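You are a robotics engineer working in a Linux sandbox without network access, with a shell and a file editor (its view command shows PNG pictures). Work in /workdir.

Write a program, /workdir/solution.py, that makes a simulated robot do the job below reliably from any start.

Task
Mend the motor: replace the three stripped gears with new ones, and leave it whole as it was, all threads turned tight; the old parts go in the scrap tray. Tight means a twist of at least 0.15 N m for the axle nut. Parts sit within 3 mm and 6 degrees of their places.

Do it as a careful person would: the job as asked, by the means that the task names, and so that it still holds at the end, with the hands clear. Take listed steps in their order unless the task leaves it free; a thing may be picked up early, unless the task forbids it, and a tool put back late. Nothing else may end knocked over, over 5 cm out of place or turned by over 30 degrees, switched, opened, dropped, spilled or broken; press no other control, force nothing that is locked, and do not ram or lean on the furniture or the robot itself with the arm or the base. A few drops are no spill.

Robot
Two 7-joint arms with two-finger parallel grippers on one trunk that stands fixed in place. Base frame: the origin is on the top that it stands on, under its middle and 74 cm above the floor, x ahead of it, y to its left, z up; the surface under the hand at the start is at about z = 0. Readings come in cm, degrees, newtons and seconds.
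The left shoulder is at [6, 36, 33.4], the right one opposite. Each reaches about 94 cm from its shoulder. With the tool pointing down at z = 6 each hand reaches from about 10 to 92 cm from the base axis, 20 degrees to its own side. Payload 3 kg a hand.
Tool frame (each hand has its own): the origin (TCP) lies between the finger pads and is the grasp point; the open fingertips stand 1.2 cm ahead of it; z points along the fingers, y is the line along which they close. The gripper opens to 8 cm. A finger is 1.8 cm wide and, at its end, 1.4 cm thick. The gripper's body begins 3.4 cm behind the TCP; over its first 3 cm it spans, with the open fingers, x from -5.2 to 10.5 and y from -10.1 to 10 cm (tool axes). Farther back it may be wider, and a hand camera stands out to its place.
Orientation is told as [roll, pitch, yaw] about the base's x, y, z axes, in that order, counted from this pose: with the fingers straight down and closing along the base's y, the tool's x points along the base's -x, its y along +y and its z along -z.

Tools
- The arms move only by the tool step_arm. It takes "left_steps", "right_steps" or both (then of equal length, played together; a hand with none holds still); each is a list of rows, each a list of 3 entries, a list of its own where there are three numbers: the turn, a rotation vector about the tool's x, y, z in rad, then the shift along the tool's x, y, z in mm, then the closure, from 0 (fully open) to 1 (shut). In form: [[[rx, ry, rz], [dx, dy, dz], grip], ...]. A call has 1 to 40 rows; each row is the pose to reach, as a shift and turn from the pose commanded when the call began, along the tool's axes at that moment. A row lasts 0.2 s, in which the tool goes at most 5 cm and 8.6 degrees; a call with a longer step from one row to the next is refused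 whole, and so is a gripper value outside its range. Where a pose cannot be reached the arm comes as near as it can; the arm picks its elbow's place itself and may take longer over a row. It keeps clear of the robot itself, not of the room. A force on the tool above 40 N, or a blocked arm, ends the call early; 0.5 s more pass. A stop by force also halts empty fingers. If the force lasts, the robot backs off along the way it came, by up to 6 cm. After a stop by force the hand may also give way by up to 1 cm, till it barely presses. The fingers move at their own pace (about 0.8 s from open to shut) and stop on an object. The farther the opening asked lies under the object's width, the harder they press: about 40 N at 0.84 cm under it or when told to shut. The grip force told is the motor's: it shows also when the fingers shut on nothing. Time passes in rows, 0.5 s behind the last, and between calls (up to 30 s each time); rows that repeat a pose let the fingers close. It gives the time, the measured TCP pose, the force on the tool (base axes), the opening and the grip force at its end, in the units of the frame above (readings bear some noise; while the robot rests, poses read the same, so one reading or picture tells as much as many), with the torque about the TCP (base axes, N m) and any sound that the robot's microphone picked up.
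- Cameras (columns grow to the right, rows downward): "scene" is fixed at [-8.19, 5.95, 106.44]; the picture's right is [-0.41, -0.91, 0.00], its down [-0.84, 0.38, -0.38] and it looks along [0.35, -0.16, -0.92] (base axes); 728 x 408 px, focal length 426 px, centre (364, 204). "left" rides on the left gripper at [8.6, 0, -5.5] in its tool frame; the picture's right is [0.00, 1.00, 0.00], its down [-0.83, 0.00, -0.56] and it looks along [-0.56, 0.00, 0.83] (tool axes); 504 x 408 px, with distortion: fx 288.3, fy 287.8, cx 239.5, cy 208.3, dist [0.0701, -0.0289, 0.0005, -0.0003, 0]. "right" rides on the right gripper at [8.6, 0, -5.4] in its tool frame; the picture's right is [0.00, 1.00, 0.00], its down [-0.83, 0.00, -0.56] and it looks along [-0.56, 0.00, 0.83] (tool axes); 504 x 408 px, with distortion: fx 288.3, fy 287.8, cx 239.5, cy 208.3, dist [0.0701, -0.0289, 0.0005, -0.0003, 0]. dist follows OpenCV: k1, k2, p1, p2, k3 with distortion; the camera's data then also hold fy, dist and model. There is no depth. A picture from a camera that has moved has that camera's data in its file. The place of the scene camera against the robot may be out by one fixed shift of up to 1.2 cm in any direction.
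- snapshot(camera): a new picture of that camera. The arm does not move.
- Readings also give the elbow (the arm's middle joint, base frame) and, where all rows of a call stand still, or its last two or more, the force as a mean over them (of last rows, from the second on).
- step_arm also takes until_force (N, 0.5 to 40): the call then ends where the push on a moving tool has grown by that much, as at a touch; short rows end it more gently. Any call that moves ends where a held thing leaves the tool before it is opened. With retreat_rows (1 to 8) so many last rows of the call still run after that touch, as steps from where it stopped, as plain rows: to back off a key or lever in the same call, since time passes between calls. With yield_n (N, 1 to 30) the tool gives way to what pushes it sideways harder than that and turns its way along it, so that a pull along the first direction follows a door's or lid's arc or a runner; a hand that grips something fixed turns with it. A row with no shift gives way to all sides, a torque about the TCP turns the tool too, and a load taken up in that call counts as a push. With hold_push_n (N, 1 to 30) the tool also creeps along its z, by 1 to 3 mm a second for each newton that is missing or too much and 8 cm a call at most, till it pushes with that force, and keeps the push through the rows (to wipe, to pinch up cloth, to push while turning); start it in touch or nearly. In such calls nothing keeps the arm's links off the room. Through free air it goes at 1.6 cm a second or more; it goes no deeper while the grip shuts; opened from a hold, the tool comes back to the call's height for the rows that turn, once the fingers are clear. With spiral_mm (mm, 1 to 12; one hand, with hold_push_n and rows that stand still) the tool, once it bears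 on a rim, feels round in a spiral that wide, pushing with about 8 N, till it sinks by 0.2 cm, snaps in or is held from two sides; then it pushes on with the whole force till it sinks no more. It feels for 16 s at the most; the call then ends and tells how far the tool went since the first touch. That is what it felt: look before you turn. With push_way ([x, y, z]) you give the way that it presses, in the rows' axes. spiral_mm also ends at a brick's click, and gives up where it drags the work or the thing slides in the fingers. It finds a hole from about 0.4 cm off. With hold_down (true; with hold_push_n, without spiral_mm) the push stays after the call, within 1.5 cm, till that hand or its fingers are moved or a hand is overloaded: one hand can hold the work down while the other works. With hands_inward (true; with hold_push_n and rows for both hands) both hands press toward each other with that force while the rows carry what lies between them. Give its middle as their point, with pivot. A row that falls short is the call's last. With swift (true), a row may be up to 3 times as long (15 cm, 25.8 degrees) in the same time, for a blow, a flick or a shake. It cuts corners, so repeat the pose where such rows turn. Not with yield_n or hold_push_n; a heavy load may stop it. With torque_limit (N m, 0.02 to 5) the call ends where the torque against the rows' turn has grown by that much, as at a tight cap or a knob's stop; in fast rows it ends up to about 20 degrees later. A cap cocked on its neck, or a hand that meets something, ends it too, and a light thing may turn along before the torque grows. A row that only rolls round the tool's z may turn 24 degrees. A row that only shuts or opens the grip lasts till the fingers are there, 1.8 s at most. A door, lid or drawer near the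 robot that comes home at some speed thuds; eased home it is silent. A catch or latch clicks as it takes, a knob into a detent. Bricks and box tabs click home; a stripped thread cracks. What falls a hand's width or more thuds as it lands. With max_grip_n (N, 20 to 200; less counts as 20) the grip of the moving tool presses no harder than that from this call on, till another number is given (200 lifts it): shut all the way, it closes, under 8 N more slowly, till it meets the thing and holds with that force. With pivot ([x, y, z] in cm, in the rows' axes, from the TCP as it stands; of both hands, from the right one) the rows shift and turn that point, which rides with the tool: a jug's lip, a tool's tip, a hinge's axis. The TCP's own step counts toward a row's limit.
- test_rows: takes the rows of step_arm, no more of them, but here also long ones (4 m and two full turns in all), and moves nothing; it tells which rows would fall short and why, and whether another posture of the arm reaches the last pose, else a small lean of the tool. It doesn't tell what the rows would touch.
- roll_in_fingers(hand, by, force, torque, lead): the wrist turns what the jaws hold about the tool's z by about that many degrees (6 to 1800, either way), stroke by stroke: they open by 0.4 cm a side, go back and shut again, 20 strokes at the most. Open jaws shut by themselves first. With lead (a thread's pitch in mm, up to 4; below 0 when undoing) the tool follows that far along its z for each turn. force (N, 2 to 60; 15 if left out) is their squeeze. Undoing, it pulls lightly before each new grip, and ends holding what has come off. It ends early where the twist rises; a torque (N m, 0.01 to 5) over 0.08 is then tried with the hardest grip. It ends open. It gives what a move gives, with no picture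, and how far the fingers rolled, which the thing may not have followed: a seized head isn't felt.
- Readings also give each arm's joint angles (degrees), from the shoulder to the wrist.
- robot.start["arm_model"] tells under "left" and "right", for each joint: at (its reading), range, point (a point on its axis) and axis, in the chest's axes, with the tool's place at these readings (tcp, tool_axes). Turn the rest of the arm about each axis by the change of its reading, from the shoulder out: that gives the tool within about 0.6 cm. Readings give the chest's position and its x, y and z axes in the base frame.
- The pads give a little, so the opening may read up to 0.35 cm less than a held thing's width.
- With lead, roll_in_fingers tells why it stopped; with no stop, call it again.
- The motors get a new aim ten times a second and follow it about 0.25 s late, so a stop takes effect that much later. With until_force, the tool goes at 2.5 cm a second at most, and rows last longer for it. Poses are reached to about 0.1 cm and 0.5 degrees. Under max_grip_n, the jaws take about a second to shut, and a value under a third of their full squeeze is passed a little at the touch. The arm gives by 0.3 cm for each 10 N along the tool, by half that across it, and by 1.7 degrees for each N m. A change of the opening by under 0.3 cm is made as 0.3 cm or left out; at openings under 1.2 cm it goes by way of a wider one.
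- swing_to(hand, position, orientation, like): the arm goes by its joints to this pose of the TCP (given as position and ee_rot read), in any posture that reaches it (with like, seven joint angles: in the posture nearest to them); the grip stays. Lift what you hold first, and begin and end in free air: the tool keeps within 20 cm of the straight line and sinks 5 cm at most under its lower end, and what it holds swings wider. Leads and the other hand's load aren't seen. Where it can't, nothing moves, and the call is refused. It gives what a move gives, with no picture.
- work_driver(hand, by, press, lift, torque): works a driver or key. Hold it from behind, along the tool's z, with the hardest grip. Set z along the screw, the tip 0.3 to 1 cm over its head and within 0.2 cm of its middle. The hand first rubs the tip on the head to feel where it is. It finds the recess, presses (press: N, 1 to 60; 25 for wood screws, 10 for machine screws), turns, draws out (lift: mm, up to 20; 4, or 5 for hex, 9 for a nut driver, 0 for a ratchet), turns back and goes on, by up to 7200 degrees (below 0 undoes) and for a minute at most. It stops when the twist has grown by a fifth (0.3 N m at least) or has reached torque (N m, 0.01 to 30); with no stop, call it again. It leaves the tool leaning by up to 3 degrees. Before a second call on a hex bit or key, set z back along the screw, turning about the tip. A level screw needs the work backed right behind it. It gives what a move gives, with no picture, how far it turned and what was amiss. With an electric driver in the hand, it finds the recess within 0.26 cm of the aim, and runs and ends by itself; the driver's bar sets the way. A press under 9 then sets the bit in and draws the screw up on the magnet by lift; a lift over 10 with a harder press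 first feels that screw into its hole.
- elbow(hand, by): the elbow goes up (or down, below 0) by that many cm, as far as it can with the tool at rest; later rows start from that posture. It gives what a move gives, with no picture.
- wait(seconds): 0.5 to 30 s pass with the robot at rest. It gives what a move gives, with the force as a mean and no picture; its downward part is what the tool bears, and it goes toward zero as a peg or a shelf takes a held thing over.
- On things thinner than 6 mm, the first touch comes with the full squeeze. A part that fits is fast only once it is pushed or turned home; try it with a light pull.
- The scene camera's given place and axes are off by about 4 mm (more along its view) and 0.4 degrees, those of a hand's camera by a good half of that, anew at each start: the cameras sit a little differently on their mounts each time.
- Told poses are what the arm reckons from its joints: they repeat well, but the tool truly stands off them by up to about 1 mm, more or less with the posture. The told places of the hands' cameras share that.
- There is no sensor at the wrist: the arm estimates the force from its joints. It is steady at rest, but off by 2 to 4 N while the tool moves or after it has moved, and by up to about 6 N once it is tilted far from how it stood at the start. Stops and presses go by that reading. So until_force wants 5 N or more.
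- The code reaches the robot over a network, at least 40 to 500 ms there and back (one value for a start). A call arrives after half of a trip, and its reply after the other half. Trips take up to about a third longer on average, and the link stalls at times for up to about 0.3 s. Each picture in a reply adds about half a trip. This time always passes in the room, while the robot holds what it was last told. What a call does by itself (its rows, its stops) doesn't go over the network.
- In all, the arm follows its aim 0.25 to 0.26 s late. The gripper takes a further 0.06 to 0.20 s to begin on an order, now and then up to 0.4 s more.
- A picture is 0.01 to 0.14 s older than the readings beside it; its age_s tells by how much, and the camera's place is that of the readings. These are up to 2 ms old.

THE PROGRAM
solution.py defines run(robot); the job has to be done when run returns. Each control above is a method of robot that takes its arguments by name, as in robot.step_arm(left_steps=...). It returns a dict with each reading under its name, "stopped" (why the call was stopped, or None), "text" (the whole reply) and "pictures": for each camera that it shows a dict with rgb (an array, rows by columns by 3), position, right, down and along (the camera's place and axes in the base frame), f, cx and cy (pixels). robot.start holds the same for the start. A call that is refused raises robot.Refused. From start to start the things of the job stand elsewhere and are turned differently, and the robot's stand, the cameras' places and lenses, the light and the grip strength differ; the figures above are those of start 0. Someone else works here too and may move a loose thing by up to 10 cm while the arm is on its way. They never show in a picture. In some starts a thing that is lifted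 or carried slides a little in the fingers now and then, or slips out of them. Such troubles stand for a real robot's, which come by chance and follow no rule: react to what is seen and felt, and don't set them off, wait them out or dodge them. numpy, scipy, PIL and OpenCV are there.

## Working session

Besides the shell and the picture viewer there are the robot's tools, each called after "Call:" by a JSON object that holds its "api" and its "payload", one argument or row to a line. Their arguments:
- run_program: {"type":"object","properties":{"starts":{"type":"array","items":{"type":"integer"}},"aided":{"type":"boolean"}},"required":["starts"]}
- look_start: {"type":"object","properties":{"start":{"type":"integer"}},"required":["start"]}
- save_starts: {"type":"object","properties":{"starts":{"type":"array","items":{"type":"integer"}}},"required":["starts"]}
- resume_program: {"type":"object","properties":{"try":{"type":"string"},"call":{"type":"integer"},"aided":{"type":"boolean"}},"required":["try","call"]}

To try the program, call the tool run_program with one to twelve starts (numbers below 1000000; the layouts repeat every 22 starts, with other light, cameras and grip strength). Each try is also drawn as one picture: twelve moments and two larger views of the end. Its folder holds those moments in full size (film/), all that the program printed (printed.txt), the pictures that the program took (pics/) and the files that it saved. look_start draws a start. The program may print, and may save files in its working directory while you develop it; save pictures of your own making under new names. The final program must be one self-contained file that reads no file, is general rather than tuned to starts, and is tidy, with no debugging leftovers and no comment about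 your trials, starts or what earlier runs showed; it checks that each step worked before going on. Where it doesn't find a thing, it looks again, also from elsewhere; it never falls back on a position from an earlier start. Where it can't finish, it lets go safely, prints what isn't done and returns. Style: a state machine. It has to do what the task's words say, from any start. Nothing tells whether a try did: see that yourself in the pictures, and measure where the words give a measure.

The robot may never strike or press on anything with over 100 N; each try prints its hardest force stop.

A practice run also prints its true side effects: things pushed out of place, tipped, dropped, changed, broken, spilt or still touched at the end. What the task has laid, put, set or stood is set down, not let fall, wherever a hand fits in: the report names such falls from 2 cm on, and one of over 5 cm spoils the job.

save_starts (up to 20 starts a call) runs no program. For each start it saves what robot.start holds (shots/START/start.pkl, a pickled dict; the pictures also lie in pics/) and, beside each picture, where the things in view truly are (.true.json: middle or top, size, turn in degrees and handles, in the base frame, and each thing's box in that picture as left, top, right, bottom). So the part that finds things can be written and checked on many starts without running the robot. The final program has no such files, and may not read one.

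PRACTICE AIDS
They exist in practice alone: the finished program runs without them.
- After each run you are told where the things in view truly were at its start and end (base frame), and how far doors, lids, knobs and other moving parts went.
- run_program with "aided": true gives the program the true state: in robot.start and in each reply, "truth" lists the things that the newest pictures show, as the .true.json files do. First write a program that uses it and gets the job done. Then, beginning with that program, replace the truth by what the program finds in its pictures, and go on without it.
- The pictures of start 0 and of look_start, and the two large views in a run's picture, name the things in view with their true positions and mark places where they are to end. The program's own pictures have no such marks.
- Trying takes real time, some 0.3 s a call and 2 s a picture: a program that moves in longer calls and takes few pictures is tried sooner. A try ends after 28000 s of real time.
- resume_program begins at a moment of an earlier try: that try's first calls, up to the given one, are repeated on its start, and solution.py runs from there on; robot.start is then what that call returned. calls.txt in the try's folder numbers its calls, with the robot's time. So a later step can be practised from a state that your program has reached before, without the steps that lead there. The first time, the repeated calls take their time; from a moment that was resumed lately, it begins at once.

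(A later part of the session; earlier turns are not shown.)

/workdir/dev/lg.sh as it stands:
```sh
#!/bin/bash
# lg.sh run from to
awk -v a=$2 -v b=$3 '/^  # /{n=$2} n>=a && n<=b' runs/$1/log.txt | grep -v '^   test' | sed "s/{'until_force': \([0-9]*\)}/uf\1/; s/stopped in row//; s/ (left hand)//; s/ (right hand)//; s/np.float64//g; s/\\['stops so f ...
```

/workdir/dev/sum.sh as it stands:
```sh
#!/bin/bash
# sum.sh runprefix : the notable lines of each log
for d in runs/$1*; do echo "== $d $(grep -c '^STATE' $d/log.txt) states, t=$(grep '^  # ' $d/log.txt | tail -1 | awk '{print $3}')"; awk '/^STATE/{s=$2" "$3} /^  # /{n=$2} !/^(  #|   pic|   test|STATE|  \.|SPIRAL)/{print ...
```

Call:
{"api": "run_program", "payload": {
  "starts": [274,275,276,277,278,279,280,281,282,283,284,295],
  "aided": true
}}

```text
start 274: the program ran to its end; ended at 931 s after 411 calls; force stops 0; side effects: none; picture: runs/040_start274/film.png
truly, at the start (base frame, cm): planet gear middle [20.5, -3.2, 2.9], turned -80.0 degrees; planet gear middle [21.8, -10.6, 2.9], turned -49.0 degrees; planet gear middle [23.2, -18.0, 2.9], turned -18.0 degrees; hub shell middle [15.0, 12.0, 9.0], turned -90.0 degrees; axle nut middle [15.0, 12.0, 14.9], turned -90.0 degrees; mot scrap top [25.0, 32.9, 0.4], turned -92.0 degrees; hub motor leaflet middle [43.3, 12.2, 13.3], turned -90.0 degrees; yellow t-shirt middle [33.1, 64.1, 3.5], its own corners (two of the hem, then the upper outer ends) [[27.1, 61.7, 0.1], [32.2, 66.4, 0.1], [43.9, 63.1, 0.1], [35.5, 60.3, 0.1]], the middle of its top edge [34.7, 61.9, 7.6], 17% lying open
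truly, at the end (base frame, cm): planet gear middle [11.6, 12.0, 8.9], turned -7.0 degrees; planet gear middle [16.7, 9.1, 8.9], turned 153.0 degrees; planet gear middle [16.7, 14.9, 8.9], turned 7.0 degrees; hub shell middle [15.0, 12.0, 9.0], turned -90.0 degrees; axle spacer middle [15.0, 12.0, 13.6], turned -108.0 degrees; axle nut middle [15.0, 12.0, 14.9], turned 71.0 degrees; stripped gear middle [27.2, 35.2, 1.0], turned -164.0 degrees; stripped gear middle [23.5, 30.6, 1.0], turned -175.0 degrees; stripped gear middle [25.0, 25.9, 1.0], turned 91.0 degrees; mot scrap top [25.0, 32.9, 0.4], turned -92.0 degrees; scrap tray middle [25.0, 32.9, 1.5], turned -92.0 degrees; hub motor leaflet middle [43.3, 12.2, 13.3], turned -90.0 degrees; hub motor core middle [15.0, 12.0, 8.0], turned -90.0 degrees; yellow t-shirt middle [33.1, 64.1, 3.5], its own corners (two of the hem, then the upper outer ends) [[27.1, 61.7, 0.1], [32.2, 66.4, 0.1], [43.9, 63.1, 0.1], [35.5, 60.3, 0.1]], the middle of its top edge [34.7, 61.9, 7.6], 17% lying open
AGAIN new gear [ 0.02 -0.   -0.12 -0.21  0.09  0.38]
The motor is mended.

start 275: the program ran to its end; ended at 1437 s after 681 calls; force stops 0; side effects: none; picture: runs/040_start275/film.png
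truly, at the start (base frame, cm): planet gear middle [23.5, -13.9, 2.9], turned -90.0 degrees; planet gear middle [23.5, -21.4, 2.9], turned -59.0 degrees; planet gear middle [23.6, -28.9, 2.9], turned -28.0 degrees; hub shell middle [15.0, 2.0, 9.0], turned -90.0 degrees; axle nut middle [15.0, 2.0, 14.9], turned -90.0 degrees; mot scrap top [25.9, 27.8, 0.4], turned -91.0 degrees; hub motor leaflet middle [45.6, 1.9, 13.3], turned -85.0 degrees
truly, at the end (base frame, cm): hub shell middle [15.0, 2.0, 9.0], turned -91.0 degrees; axle nut middle [15.0, 2.0, 14.9], turned 132.0 degrees; stripped gear middle [27.1, 24.8, 1.0], turned 0.0 degrees; stripped gear middle [27.6, 31.8, 1.0], turned -135.0 degrees; stripped gear middle [25.5, 21.3, 1.6], turned -79.0 degrees; mot scrap top [25.9, 27.0, 0.4], turned -91.0 degrees; scrap tray middle [25.9, 27.0, 1.5], turned -91.0 degrees; hub motor core middle [15.0, 2.0, 8.0], turned -90.0 degrees; hub motor leaflet middle [45.6, 1.9, 13.3], turned -85.0 degrees; yellow t-shirt middle [33.1, 54.1, 3.5], its own corners (two of the hem, then the upper outer ends) [[27.1, 51.7, 0.1], [32.2, 56.4, 0.1], [43.9, 53.1, 0.1], [35.6, 50.2, 0.1]], the middle of its top edge [34.7, 51.9, 7.6], 17% lying open
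FOUND [57.42 39.64  0.    0.    0.   56.01]
The motor is mended.

start 276: the program ran to its end; ended at 932 s after 390 calls; force stops 0; side effects: none; picture: runs/040_start276/film.png
truly, at the start (base frame, cm): planet gear middle [25.3, -13.2, 2.9], turned -115.0 degrees; planet gear middle [22.1, -20.0, 2.9], turned -84.0 degrees; planet gear middle [18.9, -26.7, 2.9], turned -53.0 degrees; hub shell middle [15.0, 2.0, 9.0], turned -90.0 degrees; axle nut middle [15.0, 2.0, 14.9], turned -90.0 degrees; mot scrap top [22.1, 25.6, 0.4], turned -116.0 degrees; hub motor leaflet middle [45.1, 2.6, 13.3], turned -93.0 degrees; white lead middle [45.9, -46.0, 0.3]
truly, at the end (base frame, cm): hub shell middle [15.0, 2.0, 9.0], turned -90.0 degrees; axle nut middle [15.0, 2.0, 14.9], turned 72.0 degrees; stripped gear middle [22.4, 23.0, 1.0], turned -30.0 degrees; stripped gear middle [27.4, 28.3, 1.0], turned -30.0 degrees; stripped gear middle [21.2, 28.9, 1.0], turned -20.0 degrees; mot scrap top [22.1, 25.6, 0.4], turned -116.0 degrees; scrap tray middle [22.1, 25.6, 1.5], turned -116.0 degrees; hub motor core middle [15.0, 2.0, 8.0], turned -90.0 degrees; hub motor leaflet middle [45.1, 2.6, 13.3], turned -93.0 degrees; gear board middle [22.1, -19.9, 1.5], turned -115.0 degrees; yellow t-shirt middle [33.1, 54.1, 3.5], its own corners (two of the hem, then the upper outer ends) [[27.1, 51.7, 0.1], [32.2, 56.4, 0.1], [43.9, 53.1, 0.1], [35.6, 50.2, 0.1]], the middle of its top edge [34.7, 51.9, 7.6], 17% lying open
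AGAIN new gear [ 0.02  0.02 -0.2  -0.01  0.08  0.05]
The motor is mended.

start 277: the program ran to its end; ended at 994 s after 418 calls; force stops 0; side effects: none; picture: runs/040_start277/film.png
truly, at the start (base frame, cm): planet gear middle [27.0, -25.3, 2.9], turned -108.0 degrees; planet gear middle [24.7, -32.5, 2.9], turned -77.0 degrees; planet gear middle [22.3, -39.6, 2.9], turned -46.0 degrees; hub shell middle [15.0, -8.0, 9.0], turned -90.0 degrees; axle nut middle [15.0, -8.0, 14.9], turned -90.0 degrees; mot scrap top [20.0, 13.9, 0.4], turned -104.0 degrees; hub motor leaflet middle [44.7, -7.0, 13.3], turned -86.0 degrees; gear board middle [24.7, -32.5, 1.5], turned -108.0 degrees; green lead middle [30.3, -57.5, 0.3]; yellow lead middle [38.2, -57.6, 0.3]; blue lead middle [22.6, -57.6, 0.3]; white lead middle [45.9, -56.0, 0.3]
truly, at the end (base frame, cm): hub shell middle [15.0, -8.0, 9.0], turned -90.0 degrees; axle nut middle [15.0, -8.0, 14.9], turned -49.0 degrees; stripped gear middle [18.3, 7.2, 1.0], turned -104.0 degrees; stripped gear middle [19.9, 13.8, 1.0], turned -75.0 degrees; stripped gear middle [21.1, 19.0, 1.0], turned -80.0 degrees; mot scrap top [20.0, 13.9, 0.4], turned -104.0 degrees; hub motor core middle [15.0, -8.0, 8.0], turned -90.0 degrees; scrap tray middle [20.0, 13.9, 1.5], turned -104.0 degrees; hub motor leaflet middle [44.7, -7.0, 13.3], turned -86.0 degrees
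FOUND [  57.52   39.33    0.      0.      0.   -107.69]
The motor is mended.

start 278: the program ran to its end; ended at 963 s after 364 calls; force stops 0; side effects: none; picture: runs/040_start278/film.png
truly, at the start (base frame, cm): planet gear middle [26.3, -21.5, 2.9], turned -103.0 degrees; planet gear middle [24.6, -28.8, 2.9], turned -72.0 degrees; planet gear middle [22.9, -36.1, 2.9], turned -41.0 degrees; hub shell middle [15.0, -8.0, 9.0], turned -90.0 degrees; axle spacer middle [15.0, -8.0, 13.6], turned -90.0 degrees; axle nut middle [15.0, -8.0, 14.9], turned -90.0 degrees; hub motor leaflet middle [43.8, -4.6, 13.3], turned -89.0 degrees; yellow lead middle [38.2, -57.6, 0.3]; green lead middle [30.3, -57.5, 0.3]; white lead middle [45.9, -56.0, 0.3]; yellow plug middle [36.1, -67.1, 0.6], turned 0.0 degrees; green plug middle [32.3, -67.1, 0.6], turned 0.0 degrees; yellow plug middle [40.1, -67.1, 0.6], turned 0.0 degrees; white plug middle [43.9, -65.6, 0.6], turned 0.0 degrees; green plug middle [28.3, -67.1, 0.6], turned 0.0 degrees; white plug middle [47.9, -65.6, 0.6], turned 0.0 degrees
truly, at the end (base frame, cm): hub shell middle [15.0, -8.0, 9.0], turned -90.0 degrees; axle spacer middle [15.0, -8.0, 13.6], turned -101.0 degrees; axle nut middle [15.0, -8.0, 14.9], turned -109.0 degrees; stripped gear middle [22.5, 10.1, 1.0], turned -90.0 degrees; stripped gear middle [26.3, 16.8, 1.0], turned 0.0 degrees; stripped gear middle [20.7, 19.4, 1.0], turned -5.0 degrees; mot scrap top [22.8, 16.9, 0.4], turned -92.0 degrees; scrap tray middle [22.8, 16.9, 1.5], turned -92.0 degrees; hub motor core middle [15.0, -8.0, 8.0], turned -90.0 degrees; hub motor leaflet middle [43.8, -4.6, 13.3], turned -89.0 degrees; yellow t-shirt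 middle [33.1, 44.1, 3.5], its own corners (two of the hem, then the upper outer ends) [[27.1, 41.7, 0.1], [32.2, 46.4, 0.1], [43.9, 43.1, 0.1], [35.5, 40.3, 0.1]], the middle of its top edge [34.7, 41.9, 7.6], 17% lying open
AGAIN axle nut [-0.05 -0.05 -0.11 -0.3   0.01 -0.3 ]
The motor is mended.

start 279: the program ran to its end; ended at 1050 s after 428 calls; force stops 0; side effects: none; picture: runs/040_start279/film.png
truly, at the start (base frame, cm): planet gear middle [23.2, -14.5, 2.9], turned -88.0 degrees; planet gear middle [23.5, -22.0, 2.9], turned -57.0 degrees; planet gear middle [23.7, -29.5, 2.9], turned -26.0 degrees; hub shell middle [15.0, 2.0, 9.0], turned -90.0 degrees; axle nut middle [15.0, 2.0, 14.9], turned -90.0 degrees; mot scrap top [23.5, 27.6, 0.4], turned -98.0 degrees; hub motor leaflet middle [44.0, 3.9, 13.3], turned -87.0 degrees
truly, at the end (base frame, cm): hub shell middle [15.0, 2.0, 9.0], turned -90.0 degrees; axle nut middle [15.0, 2.0, 14.9], turned 131.0 degrees; stripped gear middle [24.9, 25.0, 1.0], turned -15.0 degrees; stripped gear middle [27.1, 31.8, 1.0], turned -15.0 degrees; stripped gear middle [22.7, 21.5, 1.0], turned -95.0 degrees; mot scrap top [23.5, 27.6, 0.4], turned -98.0 degrees; scrap tray middle [23.5, 27.6, 1.5], turned -98.0 degrees; hub motor core middle [15.0, 2.0, 8.0], turned -90.0 degrees; hub motor leaflet middle [44.0, 3.9, 13.3], turned -87.0 degrees; yellow t-shirt middle [33.1, 54.1, 3.5], its own corners (two of the hem, then the upper outer ends) [[27.1, 51.7, 0.1], [32.2, 56.4, 0.1], [43.9, 53.1, 0.1], [35.6, 50.2, 0.1]], the middle of its top edge [34.7, 51.9, 7.6], 17% lying open
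FOUND [ 39.31  32.23   0.     0.     0.   105.08]
The motor is mended.

start 280: the program ran to its end; ended at 954 s after 405 calls; force stops 0; side effects: none; picture: runs/040_start280/film.png
truly, at the start (base frame, cm): planet gear middle [23.4, -20.8, 2.9], turned -97.0 degrees; planet gear middle [22.4, -28.2, 2.9], turned -66.0 degrees; planet gear middle [21.5, -35.7, 2.9], turned -35.0 degrees; hub shell middle [15.0, -8.0, 9.0], turned -90.0 degrees; axle nut middle [15.0, -8.0, 14.9], turned -90.0 degrees; mot scrap top [21.7, 16.3, 0.4], turned -70.0 degrees; hub motor leaflet middle [45.3, -7.8, 13.3], turned -86.0 degrees; yellow lead middle [38.2, -57.6, 0.3]; white lead middle [45.9, -56.0, 0.3]; green lead middle [30.3, -57.5, 0.3]; white plug middle [43.9, -65.6, 0.6], turned 0.0 degrees; yellow plug middle [40.1, -67.1, 0.6], turned 0.0 degrees; yellow plug middle [36.1, -67.1, 0.6], turned 0.0 degrees; white plug middle [47.9, -65.6, 0.6], turned 0.0 degrees; green plug middle [32.3, -67.1, 0.6], turned 0.0 degrees; green plug middle [28.3, -67.1, 0.6], turned 0.0 degrees
truly, at the end (base frame, cm): hub shell middle [15.0, -8.0, 9.0], turned -90.0 degrees; axle nut middle [15.0, -8.0, 14.9], turned -48.0 degrees; stripped gear middle [24.1, 9.8, 1.0], turned -75.0 degrees; stripped gear middle [21.7, 16.3, 1.0], turned -60.0 degrees; stripped gear middle [22.4, 21.6, 1.0], turned -5.0 degrees; mot scrap top [21.7, 16.3, 0.4], turned -70.0 degrees; scrap tray middle [21.7, 16.3, 1.5], turned -70.0 degrees; hub motor core middle [15.0, -8.0, 8.0], turned -90.0 degrees; hub motor leaflet middle [45.3, -7.8, 13.3], turned -86.0 degrees; gear board middle [22.4, -28.2, 1.5], turned -97.0 degrees; yellow t-shirt middle [33.1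, 44.1, 3.5], its own corners (two of the hem, then the upper outer ends) [[27.1, 41.7, 0.1], [32.2, 46.4, 0.1], [43.9, 43.1, 0.1], [35.5, 40.3, 0.1]], the middle of its top edge [34.7, 41.9, 7.6], 17% lying open
SPIRAL spacer [-0.04 -0.06 -0.19  0.24 -0.07 -0.  ]
The motor is mended.

start 281: the program ran to its end; ended at 690 s after 293 calls; force stops 0; side effects: none; picture: runs/040_start281/film.png
truly, at the start (base frame, cm): planet gear middle [22.8, -24.4, 2.9], turned -84.0 degrees; planet gear middle [23.6, -31.8, 2.9], turned -53.0 degrees; planet gear middle [24.4, -39.3, 2.9], turned -22.0 degrees; hub shell middle [15.0, -8.0, 9.0], turned -90.0 degrees; axle nut middle [15.0, -8.0, 14.9], turned -90.0 degrees; mot scrap top [18.6, 15.3, 0.4], turned -96.0 degrees; hub motor leaflet middle [45.2, -6.9, 13.3], turned -87.0 degrees; gear board middle [23.6, -31.8, 1.5], turned -84.0 degrees; yellow lead middle [38.2, -57.6, 0.3]; green lead middle [30.3, -57.5, 0.3]; white lead middle [45.9, -56.0, 0.3]
truly, at the end (base frame, cm): planet gear middle [11.6, -8.0, 8.9], turned -153.0 degrees; planet gear middle [62.0, 49.9, 0.6], turned 119.0 degrees; planet gear middle [24.4, -39.3, 2.9], turned -22.0 degrees; retaining plate middle [55.7, 39.2, 0.7], turned -20.0 degrees; hub shell middle [40.1, 26.0, 4.0], turned -31.0 degrees; axle spacer middle [51.9, 31.9, 0.7], turned 25.0 degrees; axle nut middle [26.0, 0.1, 0.6], turned -76.0 degrees; stripped gear middle [17.9, 8.5, 1.0], turned -89.0 degrees; stripped gear middle [19.0, 17.5, 1.0], turned -31.0 degrees; stripped gear middle [14.5, 13.6, 1.0], turned -5.0 degrees; mot scrap top [18.6, 15.3, 0.4], turned -96.0 degrees; yellow t-shirt middle [33.1, 44.1, 3.5], its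 own corners (two of the hem, then the upper outer ends) [[27.1, 41.7, 0.1], [32.2, 46.4, 0.1], [43.9, 43.1, 0.1], [35.5, 40.3, 0.1]], the middle of its top edge [34.7, 41.9, 7.6], 17% lying open
TUMBLED IN HAND 0.43910152830902144 [62.06 49.54  6.33  3.09  5.54 12.14]
Not done: fit new gear, fit new gear, fit retaining plate, fit hub shell, fit spacer, fit axle nut

start 282: the program ran to its end; ended at 1035 s after 427 calls; force stops 0; side effects: none; picture: runs/040_start282/film.png
truly, at the start (base frame, cm): planet gear middle [25.7, -24.9, 2.9], turned -90.0 degrees; planet gear middle [25.6, -32.4, 2.9], turned -59.0 degrees; planet gear middle [25.6, -39.9, 2.9], turned -28.0 degrees; hub shell middle [15.0, -8.0, 9.0], turned -90.0 degrees; axle nut middle [15.0, -8.0, 14.9], turned -90.0 degrees; mot scrap top [24.2, 14.8, 0.4], turned -80.0 degrees; hub motor leaflet middle [44.5, -5.8, 13.3], turned -87.0 degrees
truly, at the end (base frame, cm): hub shell middle [15.0, -8.0, 9.0], turned -90.0 degrees; axle spacer middle [15.0, -8.0, 13.6], turned -64.0 degrees; axle nut middle [15.0, -8.0, 14.9], turned -111.0 degrees; stripped gear middle [26.5, 12.8, 1.0], turned 1.0 degrees; stripped gear middle [23.8, 17.4, 1.0], turned -60.0 degrees; stripped gear middle [25.6, 8.1, 1.0], turned -80.0 degrees; mot scrap top [24.2, 14.8, 0.4], turned -80.0 degrees; scrap tray middle [24.2, 14.8, 1.5], turned -80.0 degrees; hub motor leaflet middle [44.5, -5.8, 13.3], turned -87.0 degrees; hub motor core middle [15.0, -8.0, 8.0], turned -90.0 degrees; yellow t-shirt middle [33.1, 44.1, 3.5], its own corners (two of the hem, then the upper outer ends) [[27.1, 41.7, 0.1], [32.2, 46.4, 0.1], [43.9, 43.1, 0.1], [35.5, 40.3, 0.1]], the middle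 of its top edge [34.7, 41.9, 7.6], 17% lying open
FOUND [55.63 51.46  0.    0.    0.    5.64]
The motor is mended.

start 283: the program ran to its end; ended at 1008 s after 439 calls; force stops 0; side effects: none; picture: runs/040_start283/film.png
truly, at the start (base frame, cm): planet gear middle [25.0, -22.9, 2.9], turned -88.0 degrees; planet gear middle [25.2, -30.4, 2.9], turned -57.0 degrees; planet gear middle [25.5, -37.9, 2.9], turned -26.0 degrees; hub shell middle [15.0, -8.0, 9.0], turned -90.0 degrees; axle nut middle [15.0, -8.0, 14.9], turned -90.0 degrees; mot scrap top [19.4, 16.0, 0.4], turned -109.0 degrees; hub motor leaflet middle [45.3, -7.0, 13.3], turned -96.0 degrees; green lead middle [30.3, -57.5, 0.3]; yellow lead middle [38.2, -57.6, 0.3]; blue lead middle [22.6, -57.6, 0.3]; white lead middle [45.9, -56.0, 0.3]; gear board middle [25.2, -30.4, 1.5], turned -88.0 degrees; green plug middle [32.3, -67.1, 0.6], turned 0.0 degrees; green plug middle [28.3, -67.1, 0.6], turned 0.0 degrees; yellow plug middle [36.1, -67.1, 0.6], turned 0.0 degrees; blue plug middle [24.5, -67.1, 0.6], turned 0.0 degrees
truly, at the end (base frame, cm): hub shell middle [15.0, -8.0, 9.0], turned -90.0 degrees; stripped gear middle [20.1, 13.1, 1.0], turned -15.0 degrees; stripped gear middle [17.2, 9.5, 1.0], turned -105.0 degrees; stripped gear middle [20.0, 18.7, 1.0], turned -65.0 degrees; mot scrap top [19.4, 16.0, 0.4], turned -109.0 degrees; scrap tray middle [19.4, 16.0, 1.5], turned -109.0 degrees; hub motor core middle [15.0, -8.0, 8.0], turned -90.0 degrees; hub motor leaflet middle [45.3, -7.0, 13.3], turned -96.0 degrees
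FOUND [  25.9     0.09    0.      0.      0.   -167.72]
The motor is mended.

start 284: the program ran to its end; ended at 937 s after 387 calls; force stops 0; side effects: none; picture: runs/040_start284/film.png
truly, at the start (base frame, cm): planet gear middle [22.2, -13.9, 2.9], turned -98.0 degrees; planet gear middle [21.3, -21.3, 2.9], turned -67.0 degrees; planet gear middle [20.3, -28.8, 2.9], turned -36.0 degrees; hub shell middle [15.0, 2.0, 9.0], turned -90.0 degrees; axle nut middle [15.0, 2.0, 14.9], turned -90.0 degrees; mot scrap top [24.0, 25.9, 0.4], turned -94.0 degrees; hub motor leaflet middle [42.8, 4.1, 13.3], turned -90.0 degrees; white lead middle [45.9, -46.0, 0.3]
truly, at the end (base frame, cm): hub shell middle [15.0, 2.0, 9.0], turned -90.0 degrees; axle nut middle [15.0, 2.0, 14.9], turned 130.0 degrees; stripped gear middle [25.5, 23.4, 1.0], turned -1.0 degrees; stripped gear middle [23.5, 19.1, 1.0], turned -90.0 degrees; stripped gear middle [27.3, 30.3, 1.0], turned -5.0 degrees; mot scrap top [24.0, 25.9, 0.4], turned -94.0 degrees; scrap tray middle [24.0, 25.9, 1.5], turned -94.0 degrees; hub motor core middle [15.0, 2.0, 8.0], turned -90.0 degrees; hub motor leaflet middle [42.8, 4.1, 13.3], turned -90.0 degrees; yellow t-shirt middle [33.1, 54.1, 3.5], its own corners (two of the hem, then the upper outer ends) [[27.1, 51.7, 0.1], [32.2, 56.4, 0.1], [43.9, 53.1, 0.1], [35.6, 50.2, 0.1]], the middle of its top edge [34.7, 51.9, 7.6], 17% lying open; gear board middle [21.3, -21.3, 1.5], turned -98.0 degrees
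CAUGHT spacer [ 0.01 -0.01  0.98  0.   -0.11 -0.  ]
The motor is mended.

start 295: the program ran to its end; ended at 1042 s after 392 calls; force stops 0; side effects: none; picture: runs/040_start295/film.png
truly, at the start (base frame, cm): planet gear middle [22.9, -20.7, 2.9], turned -93.0 degrees; planet gear middle [22.5, -28.2, 2.9], turned -62.0 degrees; planet gear middle [22.1, -35.7, 2.9], turned -31.0 degrees; hub shell middle [15.0, -8.0, 9.0], turned -90.0 degrees; axle spacer middle [15.0, -8.0, 13.6], turned -90.0 degrees; axle nut middle [15.0, -8.0, 14.9], turned -90.0 degrees; mot scrap top [22.4, 16.1, 0.4], turned -98.0 degrees; hub motor leaflet middle [43.0, -7.0, 13.3], turned -88.0 degrees; white lead middle [45.9, -56.0, 0.3]; yellow lead middle [38.2, -57.6, 0.3]; green lead middle [30.3, -57.5, 0.3]; gear board middle [22.5, -28.2, 1.5], turned -93.0 degrees; blue lead middle [22.6, -57.6, 0.3]; white plug middle [43.9, -65.6, 0.6], turned 0.0 degrees; white plug middle [47.9, -65.6, 0.6], turned 0.0 degrees; yellow plug middle [40.1, -67.1, 0.6], turned 0.0 degrees
truly, at the end (base frame, cm): hub shell middle [15.0, -8.0, 9.0], turned -90.0 degrees; stripped gear middle [23.6, 13.5, 1.0], turned -1.0 degrees; stripped gear middle [21.4, 9.3, 1.0], turned -106.0 degrees; stripped gear middle [22.8, 21.2, 1.0], turned -66.0 degrees; mot scrap top [22.4, 16.1, 0.4], turned -98.0 degrees; scrap tray middle [22.4, 16.1, 1.5], turned -98.0 degrees; hub motor core middle [15.0, -8.0, 8.0], turned -90.0 degrees; hub motor leaflet middle [43.0, -7.0, 13.3], turned -88.0 degrees; gear board middle [22.5, -28.2, 1.5], turned -93.0 degrees
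FOUND [ 58.08  33.75   0.     0.     0.   -72.04]
The motor is mended.
```

```bash
cd /workdir; cp -r src src_v9; dev/sum.sh 040 200; grep -h "TRAY" runs/040*/log.txt | cut -c1-200 | head -40
```

```text
== runs/040_start274 113 states, t=930.9
  [178 scrap stripped] ROLLED OVER [ -82.1  -34.2  152.1   91.    18.2   59.  -129.8]
  [251 fit new] AGAIN new gear [ 0.02 -0.   -0.12 -0.21  0.09  0.38]
  [411 finish ] The motor is mended.
  [411 finish ] real seconds 1595
== runs/040_start275 130 states, t=1437.2
  [159 carry stripped] TUMBLED IN HAND 0.2119774402549184 [ 14.7   -0.79  16.83 -79.3   -8.93 -87.69]
  [159 carry stripped] carry: the part is not seen in the fingers
  [163 recover stripped] recover: the part has left the fingers
  [418 search stripped] FOUND [ 16.48  -1.42  10.02  51.45  -4.23 -28.44]
  [439 scrap stripped] scrap: something lies in the way
  [517 fit new] AGAIN new gear [ 0.06 -0.06 -0.17  0.01 -0.01 -0.17]
  [541 fit new] AGAIN new gear [ 0.02 -0.   -0.09  0.01 -0.11  0.2 ]
  [542 fit new] AGAIN new gear [ 0.02  0.05 -0.16  0.01 -0.11 -0.3 ]
  [593 fit hub] TWIST hub shell 1 [ 0.05  0.01  1.29  0.11 -0.21  0.18]
  [595 fit hub] TWIST hub shell -1 [ 0.06 -0.01  1.35 -0.19  0.19  0.78]
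  [597 fit hub] CAUGHT hub shell [ 0.03  0.    1.6   0.31 -0.21 -0.72]
  [638 fit axle] fit: the part has left the fingers
  [650 search axle] FOUND [57.42 39.64  0.    0.    0.   56.01]
  [681 finish ] The motor is mended.
  [681 finish ] real seconds 2350
== runs/040_start276 119 states, t=932.3
  [41 survey axle] TRAY MOVED [22.2  25.6   0.    0.   -0.   63.42]
  [213 fit new] AGAIN new gear [ 0.02  0.02 -0.2  -0.01  0.08  0.05]
  [390 finish ] The motor is mended.
  [390 finish ] real seconds 1642
== runs/040_start277 123 states, t=993.5
  [230 fit new] AGAIN new gear [ 0.03 -0.05 -0.17  0.09 -0.21 -0.18]
  [282 fit new] AGAIN new gear [-0.03 -0.03 -0.02  0.41 -0.11  0.01]
  [283 fit new] AGAIN new gear [-0.04 -0.05 -0.03  0.41 -0.11  0.01]
  [348 grasp spacer] grasp: the part has left the fingers
  [365 search spacer] FOUND [  57.52   39.33    0.      0.      0.   -107.69]
  [418 finish ] The motor is mended.
  [418 finish ] real seconds 1723
== runs/040_start278 113 states, t=962.6
  [230 fit new] AGAIN new gear [ 0.04 -0.04 -0.08  0.    0.1   0.03]
  [328 fit spacer] AGAIN spacer [ 0.04 -0.02 -0.07 -0.1  -0.11  0.1 ]
  [352 fit axle] AGAIN axle nut [-0.05 -0.05 -0.11 -0.3   0.01 -0.3 ]
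  [364 finish ] The motor is mended.
  [364 finish ] real seconds 1666
== runs/040_start279 131 states, t=1049.9
  [114 lift retaining] lift: the part has left the fingers
  [119 search retaining] FOUND in motor [ 15.02   1.99   9.59  -0.01  -0.   -60.58]
  [220 fit new] AGAIN new gear [-0.03 -0.07 -0.14 -0.22 -0.2   0.14]
  [264 fit new] AGAIN new gear [ 0.03  0.03 -0.11 -0.22  0.31  0.04]
  [265 fit new] AGAIN new gear [ 0.04  0.06 -0.14 -0.22  0.21  0.04]
  [279 lift retaining] lift: the part has left the fingers
  [297 search retaining] FOUND [ 54.03  58.     0.     0.     0.   115.69]
  [385 fit axle] fit: the part has left the fingers
  [397 search axle] FOUND [ 39.31  32.23   0.     0.     0.   105.08]
  [428 finish ] The motor is mended.
  [428 finish ] real seconds 1841
== runs/040_start280 122 states, t=954.4
  [185 scrap stripped] scrap: the tray is not seen in its place
  [221 fit new] AGAIN new gear [ 0.01 -0.07 -0.11 -0.11  0.49 -0.14]
  [294 fit new] AGAIN new gear [ 0.06  0.06 -0.23  0.    0.09  0.34]
  [369 fit spacer] AGAIN spacer [-0.06 -0.14 -0.18  0.24 -0.07 -0.  ]
  [370 fit spacer] AGAIN spacer [-0.04 -0.06 -0.19  0.24 -0.07 -0.  ]
  [405 finish ] The motor is mended.
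  [405 finish ] real seconds 1689
== runs/040_start281 99 states, t=689.9
  [204 fit new] AGAIN new gear [-0.02 -0.02 -0.1   0.11  0.09  0.25]
  [205 fit new] AGAIN new gear [-0.05 -0.01 -0.13  0.11  0.09 -0.25]
  [220 lift new] lift: the part has left the fingers
  [238 search new] FOUND [ 23.55 -31.67   2.97  10.67  16.34 147.89]
  [249 carry new] TUMBLED IN HAND 0.15073299863446232 [  22.68  -30.86    7.29   22.52    0.16 -102.96]
  [249 carry new] carry: the part is not seen in the fingers
  [255 carry new] TUMBLED IN HAND 0.17365669502851644 [ 41.43  12.57  42.12  63.66 -19.74 101.86]
  [255 carry new] carry: the part is not seen in the fingers
  [255 carry new] TUMBLED IN HAND 0.18973659197218617 [ 41.48  12.56  42.01  63.29 -21.64 102.88]
  [255 carry new] carry: the part is not seen in the fingers
  [255 carry new] TUMBLED IN HAND 0.15568358455733144 [ 38.68  13.79  44.5  -87.86 -21.41 -88.88]
  [255 carry new] carry: the part is not seen in the fingers
  [255 carry new] TUMBLED IN HAND 0.16137161703311576 [ 41.5   12.43  41.97  63.48 -20.59 102.31]
  [255 carry new] carry: the part is not seen in the fingers
  [265 carry new] TUMBLED IN HAND 0.16591505701786824 [ 38.7   13.85  44.52 -87.52 -20.9  -88.48]
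  [265 carry new] carry: the part is not seen in the fingers
  [265 carry new] TUMBLED IN HAND 0.20708949871746318 [ 41.43  12.77  42.12  61.86 -27.58 106.29]
  [265 carry new] carry: the part is not seen in the fingers
  [265 carry new] TUMBLED IN HAND 0.13199535372972582 [ 38.7   13.81  44.54 -87.35 -23.8  -88.52]
  [265 carry new] carry: the part is not seen in the fingers
  [265 carry new] TUMBLED IN HAND 0.2107706565294074 [ 41.4   12.84  42.18  64.27 -15.71  99.83]
  [265 carry new] carry: the part is not seen in the fingers
  [275 carry new] TUMBLED IN HAND 0.14240008923391118 [ 38.7   13.87  44.46 -87.53 -20.06 -88.3 ]
  [275 carry new] carry: the part is not seen in the fingers
  [275 carry new] TUMBLED IN HAND 0.15461666524454232 [ 41.46  12.49  42.07  63.21 -21.9  103.03]
  [275 carry new] carry: the part is not seen in the fingers
  [275 carry new] TUMBLED IN HAND 0.18375680441334574 [ 41.47  12.61  42.04  64.5  -13.94  98.92]
  [275 carry new] carry: the part is not seen in the fingers
  [275 carry new] TUMBLED IN HAND 0.1792444302202847 [ 38.69  13.8   44.54 -87.75 -21.19 -88.82]
  [275 carry new] carry: the part is not seen in the fingers
  [285 set_aside new] TUMBLED IN HAND 0.43910152830902144 [62.06 49.54  6.33  3.09  5.54 12.14]
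  [293 withdraw new] Not done: fit new gear, fit new gear, fit retaining plate, fit hub shell, fit spacer, fit axle nut
  [293 withdraw new] real seconds 1188
== runs/040_start282 128 states, t=1034.9
  [119 set_aside retaining] set_aside: the part has left the fingers
  [124 search retaining] FOUND in motor [ 14.99  -8.03  10.33   0.01   0.01 -65.69]
  [227 fit new] AGAIN new gear [-0.08  0.01 -0.14 -0.01 -0.01 -0.08]
  [228 fit new] AGAIN new gear [-0.04 -0.   -0.12  0.09 -0.11 -0.08]
  [252 fit new] AGAIN new gear [ 0.02 -0.05  0.04 -0.09 -0.11 -0.14]
  [277 fit new] AGAIN new gear [ 0.01 -0.07  0.15  0.   -0.11  0.03]
  [278 fit new] AGAIN new gear [ 0.01 -0.09  0.15  0.   -0.11  0.03]
  [279 fit new] fit: the bore does not find its post
  [292 fit new] AGAIN new gear [ 0.   -0.    0.06  0.11  0.27  0.15]
  [293 fit new] AGAIN new gear [-0.01  0.03  0.02  0.11  0.27  0.15]
  [308 grasp retaining] grasp: the part has left the fingers
  [325 search retaining] FOUND [55.63 51.46  0.    0.    0.    5.64]
  [427 finish ] The motor is mended.
  [427 finish ] real seconds 1854
== runs/040_start283 129 states, t=1007.6
  [72 set_aside spacer] set_aside: the part has left the fingers
  [85 search spacer] FOUND [ 61.51  30.07   0.     0.     0.   -35.83]
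  [284 fit new] AGAIN new gear [ 0.02 -0.02 -0.08 -0.09 -0.01 -0.08]
  [285 fit new] AGAIN new gear [ 0.03  0.02 -0.11 -0.09 -0.01 -0.08]
  [298 grasp retaining] grasp: the part has left the fingers
  [314 search retaining] FOUND [ 58.84  39.06   0.     0.     0.   141.06]
  [394 lift axle] lift: the part has left the fingers
  [409 search axle] FOUND [  25.9     0.09    0.      0.      0.   -167.72]
  [439 finish ] The motor is mended.
  [439 finish ] real seconds 1765
== runs/040_start284 119 states, t=936.9
  [207 fit new] AGAIN new gear [-0.07 -0.03 -0.2   0.02 -0.31  0.01]
  [275 fit new] AGAIN new gear [ 0.01 -0.05 -0.11  0.   -0.11 -0.01]
  [352 fit spacer] CAUGHT spacer [ 0.01 -0.01  0.98  0.   -0.11 -0.  ]
  [387 finish ] The motor is mended.
  [387 finish ] real seconds 1682
== runs/040_start295 117 states, t=1041.6
  [254 fit new] AGAIN new gear [ 0.05  0.06 -0.18 -0.11 -0.3   0.09]
  [320 grasp spacer] grasp: the part has left the fingers
  [337 search spacer] FOUND [ 58.08  33.75   0.     0.     0.   -72.04]
  [392 finish ] The motor is mended.
  [392 finish ] real seconds 1737
  . TRAY [(np.float64(0.857392908502104), array([25.33, 32.92, -0.  , -0.  ,  0.03, 87.64]))] [25.46 32.95 -0.   -0.    0.02 87.77]
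  . TRAY [(np.float64(0.8408613924008691), array([25.29, 32.98, -0.  ,  0.  ,  0.03, 87.6 ]))] [25.33 32.92 -0.   -0.    0.03 87.64]
  . TRAY [(np.float64(0.8805781904047586), array([25.86, 27.81, -0.  , -0.01, -0.  , 88.62]))] [26.2  26.96 -0.   -0.01  0.   88.78]
  . TRAY [(np.float64(0.8697037206583879), array([26.15, 27.8 ,  0.  ,  0.  ,  0.  , 88.31]))] [25.86 27.81 -0.   -0.01 -0.   88.62]
  . TRAY [(np.float64(0.867930838196516), array([25.89, 27.76, -0.  ,  0.  ,  0.  , 88.76]))] [26.15 27.8   0.    0.    0.   88.31]
  . TRAY [(np.float64(0.7972995367875969), array([25.85, 27.02,  0.  ,  0.  , -0.  , 88.77]))] [25.89 27.76 -0.    0.    0.   88.76]
  . TRAY [(np.float64(0.8651188749578946), array([22.2 , 25.6 ,  0.  ,  0.  , -0.  , 63.42]))] [22.56 24.32  0.    0.    0.   55.83]
TRAY MOVED [22.2  25.6   0.    0.   -0.   63.42]
  . TRAY [(np.float64(0.8246764143148579), array([22.17, 25.6 ,  0.  , -0.  , -0.01, 63.39]))] [22.2  25.6   0.    0.   -0.   63.42]
  . TRAY [(np.float64(0.7947932109085387), array([19.95, 13.92,  0.  , -0.01, -0.01, 76.04]))] [19.98 13.75 -0.   -0.01 -0.   75.99]
  . TRAY [(np.float64(0.7328518948522366), array([19.95, 13.89,  0.  , -0.01, -0.01, 76.09]))] [19.95 13.92  0.   -0.01 -0.01 76.04]
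  . TRAY [(np.float64(0.8319189518562394), array([22.81, 16.95, -0.  ,  0.  , -0.  , 87.85]))] [22.91 16.31  0.    0.   -0.   86.68]
  . TRAY [(np.float64(0.7976091797704407), array([22.83, 16.92, -0.  , -0.  , -0.  , 87.83]))] [22.81 16.95 -0.    0.   -0.   87.85]
  . TRAY [(np.float64(0.840868803202887), array([23.54, 27.59,  0.  ,  0.01, -0.  , 81.24]))] [23.69 26.84  0.    0.01  0.   82.3 ]
  . TRAY [(np.float64(0.7763816479562079), array([23.42, 27.61,  0.  ,  0.01, -0.  , 82.4 ]))] [23.54 27.59  0.    0.01 -0.   81.24]
  . TRAY [(np.float64(0.8466322041097393), array([ 21.7 ,  16.32,   0.  ,   0.  ,   0.01, -70.07]))] [ 21.92  16.42   0.     0.     0.01 -69.86]
  . TRAY [(np.float64(0.8041703973800333), array([ 21.7 ,  16.32,  -0.  ,   0.01,   0.01, -70.  ]))] [ 21.7   16.32   0.     0.     0.01 -70.07]
  . TRAY [(np.float64(0.797439690101113), array([ 21.7 ,  16.32,  -0.  ,   0.01,   0.01, -70.02]))] [ 21.7   16.32  -0.     0.01   0.01 -70.  ]
  . TRAY [(np.float64(0.8831767618918016), array([18.65, 15.27, -0.  , -0.01,  0.  , 83.49]))] [18.66 14.75 -0.   -0.01  0.01 83.53]
  . TRAY [(np.float64(0.8770548171895556), array([ 24.47,  14.81,  -0.  ,   0.01,   0.  , -80.28]))] [ 24.53  14.8   -0.     0.01  -0.01 -79.87]
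  . TRAY [(np.float64(0.8296589535217721), array([ 24.17,  14.78,  -0.  ,   0.02,   0.02, -80.17]))] [ 24.47  14.81  -0.     0.01   0.   -80.28]
  . TRAY [(np.float64(0.8524252857750976), array([19.35, 15.94, -0.  , -0.02, -0.01, 70.81]))] [19.37 15.69 -0.   -0.02 -0.01 70.89]
  . TRAY [(np.float64(0.8190172118369694), array([19.33, 15.94,  0.  , -0.02, -0.  , 70.81]))] [19.35 15.94 -0.   -0.02 -0.01 70.81]
  . TRAY [(np.float64(0.8612119035361948), array([23.98, 25.84,  0.  ,  0.01, -0.01, 86.48]))] [24.19 25.16  0.    0.01 -0.01 85.99]
  . TRAY [(np.float64(0.7783189429996606), array([24.02, 25.84,  0.  ,  0.01, -0.  , 86.51]))] [23.98 25.84  0.    0.01 -0.01 86.48]
  . TRAY [(np.float64(0.8558272533216955), array([22.38, 16.09, -0.  , -0.01, -0.01, 82.47]))] [22.33 15.68 -0.   -0.01 -0.01 81.94]
  . TRAY [(np.float64(0.7850573182106912), array([22.39, 16.11,  0.  , -0.01, -0.01, 82.41]))] [22.38 16.09 -0.   -0.01 -0.01 82.47]
```

```bash
cd /workdir && dev/lg.sh 040_start281 214 293 210; ls runs/040_start281/*.png | tail -30
```

```text
  # 214 547.6 r923   [23.64,-31.97,9.6] [0.2,-0.3,-135.0] [-1.1,-0.7,1.1] 5.71 [56.3,46.4,23.2,89.2,-22.2,48.7,-47.2]  
   pic s034_reach_for_loose_part_new (call 215)
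STATE grasp new gear
  # 216 550.1 r927   [23.61,-31.76,5.94] [0.1,-0.1,-135.0] [-0.2,-0.1,0.7] 5.71 [57.1,50.0,22.0,88.6,-23.5,45.9,-46.5]  
  # 217 552.5 r930  uf7 [23.65,-31.94,3.72] [-0.3,0.4,-135.0] [0.8,0.3,1.9] 5.71 [58.0,53.0,21.2,86.5,-24.1,45.6,-46.3]  
  # 219 554.6 r932   [23.64,-31.92,3.7] [-0.4,0.4,-135.0] [0.4,0.2,1.7] 4.19 [58.0,53.0,21.2,86.5,-24.1,45.6,-46.3]  
STATE lift new gear
  # 220 556.2 r934   [23.68,-31.92,6.08] [-0.2,0.3,-135.0] [-0.1,1.4,-0.3] 3.2 [57.3,50.3,22.0,87.6,-23.5,47.1,-46.6] STOP  5: the held thing left the tool 
lift: the part has left the fingers
STATE recover new gear
   pic s035_recover_new (call 221)
  # 222 558.2 r937   [23.68,-31.9,6.11] [-0.3,0.4,-135.0] [0.1,0.7,-1.0] 5.45 [57.3,50.3,22.0,87.6,-23.4,47.2,-46.6]  
  # 224 560.2 r939   [23.59,-31.93,9.51] [-0.3,0.3,-135.0] [-0.9,0.4,-0.6] 5.45 [56.5,46.8,23.3,88.5,-22.4,49.8,-47.1]  
STATE search new gear
  # 225 561.8 r941 elbow {'by': 15} [23.64,-31.93,9.48] [-0.3,0.3,-135.0] [-0.1,0.2,0.3] 5.45 [63.6,45.0,14.3,88.9,-13.7,48.3,-51.8]  
  # 227 564.5 r944   [24.11,-31.59,22.03] [-0.1,0.2,-150.2] [0.3,0.4,-0.3] 7.99 [59.0,34.5,20.0,87.9,-13.2,60.0,-67.8]  
  # 228 565.4 r945   [24.11,-31.6,22.02] [0.0,-0.3,-149.6] [0.6,0.3,0.4] 7.99 [58.8,34.4,20.1,88.2,-12.7,59.6,-67.5]  
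   pic s036_search_new (call 229)
  # 230 568.6 r949 elbow {'by': 15} [24.1,-31.59,22.01] [0.0,-0.3,-149.6] [0.6,0.3,0.3] 7.99 [58.8,34.4,20.1,88.2,-12.7,59.6,-67.5]  
  # 232 570.4 r951   [23.38,-31.38,21.95] [0.0,0.2,-150.4] [0.9,0.0,1.8] 7.99 [59.2,33.8,20.2,89.2,-13.2,59.4,-67.4]  
  # 233 571.9 r953   [23.44,-31.39,11.63] [0.1,-0.1,-149.9] [0.6,0.3,0.6] 7.99 [61.1,42.0,17.2,91.4,-15.1,48.7,-65.8]  
   pic s037_search_new (call 234)
  # 235 573.9 r959 elbow {'by': 15} [23.42,-31.4,11.67] [0.2,-0.2,-149.9] [0.4,0.1,1.0] 7.99 [61.1,42.0,17.2,91.4,-15.1,48.6,-65.8]  
  # 237 577.2 r963   [25.72,-27.74,11.8] [-0.1,0.0,150.2] [1.5,0.5,0.7] 7.99 [47.4,40.1,28.9,98.9,-25.1,47.6,-122.0]  
  # 238 578.2 r963   [25.78,-27.79,11.68] [-0.1,0.0,150.1] [1.3,1.0,1.4] 7.99 [47.5,40.4,28.8,98.6,-25.2,47.6,-122.1]  
   pic s038_search_new (call 239)
  . EXAMINE [ 22.94 -31.65   2.1 ] 0.36219012104940884 [ 23.55 -31.67   2.97  10.67  16.34 147.89]
FOUND [ 23.55 -31.67   2.97  10.67  16.34 147.89]
STATE reach_for_loose_part new gear
  # 240 587.6 r981 elbow {'by': 15} [25.8,-27.78,11.68] [-0.1,0.0,150.1] [1.1,1.2,0.3] 7.99 [55.6,37.9,19.3,99.2,-16.6,45.8,-127.1]  
  # 242 589.7 r983   [23.34,-31.23,11.64] [-0.3,-0.1,159.0] [1.8,1.0,0.5] 6.01 [60.6,42.1,17.9,91.4,-15.9,49.4,-116.5]  
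  # 243 590.9 r984   [23.36,-31.29,10.33] [0.5,0.1,158.8] [1.1,1.9,0.8] 6.01 [60.4,43.2,17.8,92.0,-16.3,46.9,-116.4]  
STATE grasp new gear
  # 244 592.2 r985   [23.45,-31.23,6.51] [-0.1,0.0,159.3] [1.6,0.3,-0.2] 6.01 [61.2,47.4,16.8,90.6,-17.7,44.8,-115.2]  
  # 245 594.6 r987  uf7 [23.31,-31.23,4.23] [-0.1,-0.1,159.3] [0.9,0.7,1.8] 6.01 [61.6,49.9,16.3,89.8,-18.4,43.1,-114.7]  
  # 247 596.8 r989   [23.31,-31.24,4.26] [-0.1,0.0,159.3] [1.1,0.7,1.7] 4.22 [61.6,49.8,16.4,89.8,-18.4,43.1,-114.7]  
STATE lift new gear
  # 248 598.6 r992   [23.26,-31.18,6.79] [-0.1,0.0,159.3] [0.0,0.4,-0.4] 4.22 [62.0,46.7,15.9,91.0,-16.6,44.7,-115.7]  
  # 249 599.7 r994   [23.31,-31.21,9.27] [-0.1,-0.1,159.3] [0.3,1.1,-1.1] 4.22 [61.4,44.3,16.8,91.4,-16.1,46.9,-115.9]  
STATE carry new gear
   pic s039_carry_new (call 250)
TUMBLED IN HAND 0.15073299863446232 [  22.68  -30.86    7.29   22.52    0.16 -102.96]
carry: the part is not seen in the fingers
STATE recover new gear
   pic s040_recover_new (call 251)
  # 253 605.5 r1007   [23.3,-31.23,9.26] [-0.1,0.0,159.3] [0.4,1.1,-0.8] 4.22 [61.4,44.3,16.8,91.4,-16.1,46.8,-115.9]  
  # 254 609.0 r1011   [23.27,-31.13,41.93] [-0.1,-0.1,159.3] [-0.3,1.2,-0.1] 4.22 [60.5,28.1,21.5,68.3,-10.0,85.6,-120.2]  
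  # 255 612.1 r1017 swing_to  [40.48,11.94,46.02] [-0.1,0.2,-75.1] [-1.0,0.1,0.7] 4.22 [33.6,-25.1,1.1,125.4,0.5,79.9,-40.7]  
STATE carry new gear
   pic s041_carry_new (call 256)
TUMBLED IN HAND 0.17365669502851644 [ 41.43  12.57  42.12  63.66 -19.74 101.86]
carry: the part is not seen in the fingers
STATE recover new gear
   pic s042_recover_new (call 257)
STATE carry new gear
   pic s043_carry_new (call 258)
TUMBLED IN HAND 0.18973659197218617 [ 41.48  12.56  42.01  63.29 -21.64 102.88]
carry: the part is not seen in the fingers
STATE recover new gear
   pic s044_recover_new (call 259)
STATE carry new gear
   pic s045_carry_new (call 260)
TUMBLED IN HAND 0.15568358455733144 [ 38.68  13.79  44.5  -87.86 -21.41 -88.88]
carry: the part is not seen in the fingers
STATE recover new gear
   pic s046_recover_new (call 261)
STATE carry new gear
   pic s047_carry_new (call 262)
TUMBLED IN HAND 0.16137161703311576 [ 41.5   12.43  41.97  63.48 -20.59 102.31]
carry: the part is not seen in the fingers
STATE recover new gear
   pic s048_recover_new (call 263)
  # 264 629.4 r1059   [40.48,11.9,46.03] [-0.1,0.1,-75.2] [-0.9,0.1,0.7] 4.22 [33.6,-25.1,1.1,125.4,0.5,79.9,-40.7]  
  # 265 630.4 r1060 swing_to  [40.48,11.9,46.03] [-0.1,0.1,-75.2] [-0.9,0.1,0.7] 4.22 [33.6,-25.1,1.1,125.4,0.5,79.9,-40.7]  
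STATE carry new gear
   pic s049_carry_new (call 266)
TUMBLED IN HAND 0.16591505701786824 [ 38.7   13.85  44.52 -87.52 -20.9  -88.48]
carry: the part is not seen in the fingers
STATE recover new gear
   pic s050_recover_new (call 267)
STATE carry new gear
   pic s051_carry_new (call 268)
TUMBLED IN HAND 0.20708949871746318 [ 41.43  12.77  42.12  61.86 -27.58 106.29]
carry: the part is not seen in the fingers
STATE recover new gear
   pic s052_recover_new (call 269)
STATE carry new gear
   pic s053_carry_new (call 270)
TUMBLED IN HAND 0.13199535372972582 [ 38.7   13.81  44.54 -87.35 -23.8  -88.52]
carry: the part is not seen in the fingers
STATE recover new gear
   pic s054_recover_new (call 271)
STATE carry new gear
   pic s055_carry_new (call 272)
TUMBLED IN HAND 0.2107706565294074 [ 41.4   12.84  42.18  64.27 -15.71  99.83]
carry: the part is not seen in the fingers
STATE recover new gear
   pic s056_recover_new (call 273)
  # 274 647.0 r1100   [40.48,11.9,46.02] [-0.1,0.1,-75.2] [-0.9,0.1,0.7] 4.22 [33.6,-25.1,1.1,125.4,0.5,79.9,-40.7]  
  # 275 647.9 r1101 swing_to  [40.48,11.9,46.02] [-0.1,0.1,-75.2] [-0.9,0.1,0.7] 4.22 [33.6,-25.1,1.1,125.4,0.5,79.9,-40.7]  
STATE carry new gear
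   pic s057_carry_new (call 276)
TUMBLED IN HAND 0.14240008923391118 [ 38.7   13.87  44.46 -87.53 -20.06 -88.3 ]
carry: the part is not seen in the fingers
STATE recover new gear
   pic s058_recover_new (call 277)
STATE carry new gear
   pic s059_carry_new (call 278)
TUMBLED IN HAND 0.15461666524454232 [ 41.46  12.49  42.07  63.21 -21.9  103.03]
carry: the part is not seen in the fingers
STATE recover new gear
   pic s060_recover_new (call 279)
STATE carry new gear
   pic s061_carry_new (call 280)
TUMBLED IN HAND 0.18375680441334574 [ 41.47  12.61  42.04  64.5  -13.94  98.92]
carry: the part is not seen in the fingers
STATE recover new gear
   pic s062_recover_new (call 281)
STATE carry new gear
   pic s063_carry_new (call 282)
TUMBLED IN HAND 0.1792444302202847 [ 38.69  13.8   44.54 -87.75 -21.19 -88.82]
carry: the part is not seen in the fingers
STATE rise_clear new gear
STATE set_aside new gear
  # 284 670.0 r1155   [61.89,50.1,46.02] [-7.8,-13.9,-29.8] [1.2,-0.5,0.2] 4.22 [11.8,0.0,-30.9,101.3,16.0,76.1,-53.4]  
  # 285 674.1 r1162   [62.0,49.8,7.79] [-8.1,-14.3,-29.9] [-0.4,1.7,1.4] 4.22 [5.1,30.2,-20.7,120.4,48.0,35.9,-84.3]  
   pic s064_set_aside_new (call 286)
TUMBLED IN HAND 0.43910152830902144 [62.06 49.54  6.33  3.09  5.54 12.14]
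  . HELD [ -0.38   0.31  -1.29  10.77  16.36 -11.38] [-0.18  0.01 -1.48 18.92 10.34 45.26]
  # 287 679.0 r1173   [61.9,50.17,5.22] [-6.6,-19.6,-30.1] [0.1,2.4,3.3] 4.22 [-0.3,32.5,-14.9,120.8,59.1,30.7,-96.1]  
  # 288 681.6 r1177  uf7 [61.82,50.25,2.84] [-6.8,-20.1,-30.0] [-1.0,1.0,1.5] 4.22 [-2.1,35.7,-12.8,119.3,62.3,29.5,-99.5]  
  # 289 684.8 r1181  uf6 [61.82,50.27,1.82] [-6.6,-20.1,-30.1] [0.3,0.2,2.8] 4.22 [-1.4,37.3,-13.4,118.6,64.4,29.3,-101.2] STOP  12: touch 
  # 290 686.0 r1182   [61.82,50.28,1.87] [-6.4,-20.1,-30.1] [0.8,0.4,3.6] 5.45 [-1.3,37.2,-13.4,118.6,64.4,29.2,-101.2]  
  # 291 687.5 r1184   [61.77,50.34,7.8] [-6.6,-20.0,-30.1] [0.4,2.1,-1.2] 5.45 [1.2,28.9,-17.0,122.4,56.9,32.3,-94.1]  
   pic s065_set_aside_new (call 292)
STATE withdraw new gear
  # 293 689.9 r1188   [61.67,50.29,24.23] [-6.6,-20.0,-30.0] [0.2,1.7,0.1] 5.45 [6.2,8.7,-24.7,124.7,34.0,43.9,-73.4]  
Not done: fit new gear, fit new gear, fit retaining plate, fit hub shell, fit spacer, fit axle nut
real seconds 1188
runs/040_start281/s036_search_new.png
runs/040_start281/s037_search_new.png
runs/040_start281/s038_search_new.png
runs/040_start281/s039_carry_new.png
runs/040_start281/s040_recover_new.png
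runs/040_start281/s041_carry_new.png
runs/040_start281/s042_recover_new.png
runs/040_start281/s043_carry_new.png
runs/040_start281/s044_recover_new.png
runs/040_start281/s045_carry_new.png
runs/040_start281/s046_recover_new.png
runs/040_start281/s047_carry_new.png
runs/040_start281/s048_recover_new.png
runs/040_start281/s049_carry_new.png
runs/040_start281/s050_recover_new.png
runs/040_start281/s051_carry_new.png
runs/040_start281/s052_recover_new.png
runs/040_start281/s053_carry_new.png
runs/040_start281/s054_recover_new.png
runs/040_start281/s055_carry_new.png
runs/040_start281/s056_recover_new.png
runs/040_start281/s057_carry_new.png
runs/040_start281/s058_recover_new.png
runs/040_start281/s059_carry_new.png
runs/040_start281/s060_recover_new.png
runs/040_start281/s061_carry_new.png
runs/040_start281/s062_recover_new.png
runs/040_start281/s063_carry_new.png
runs/040_start281/s064_set_aside_new.png
runs/040_start281/s065_set_aside_new.png
```

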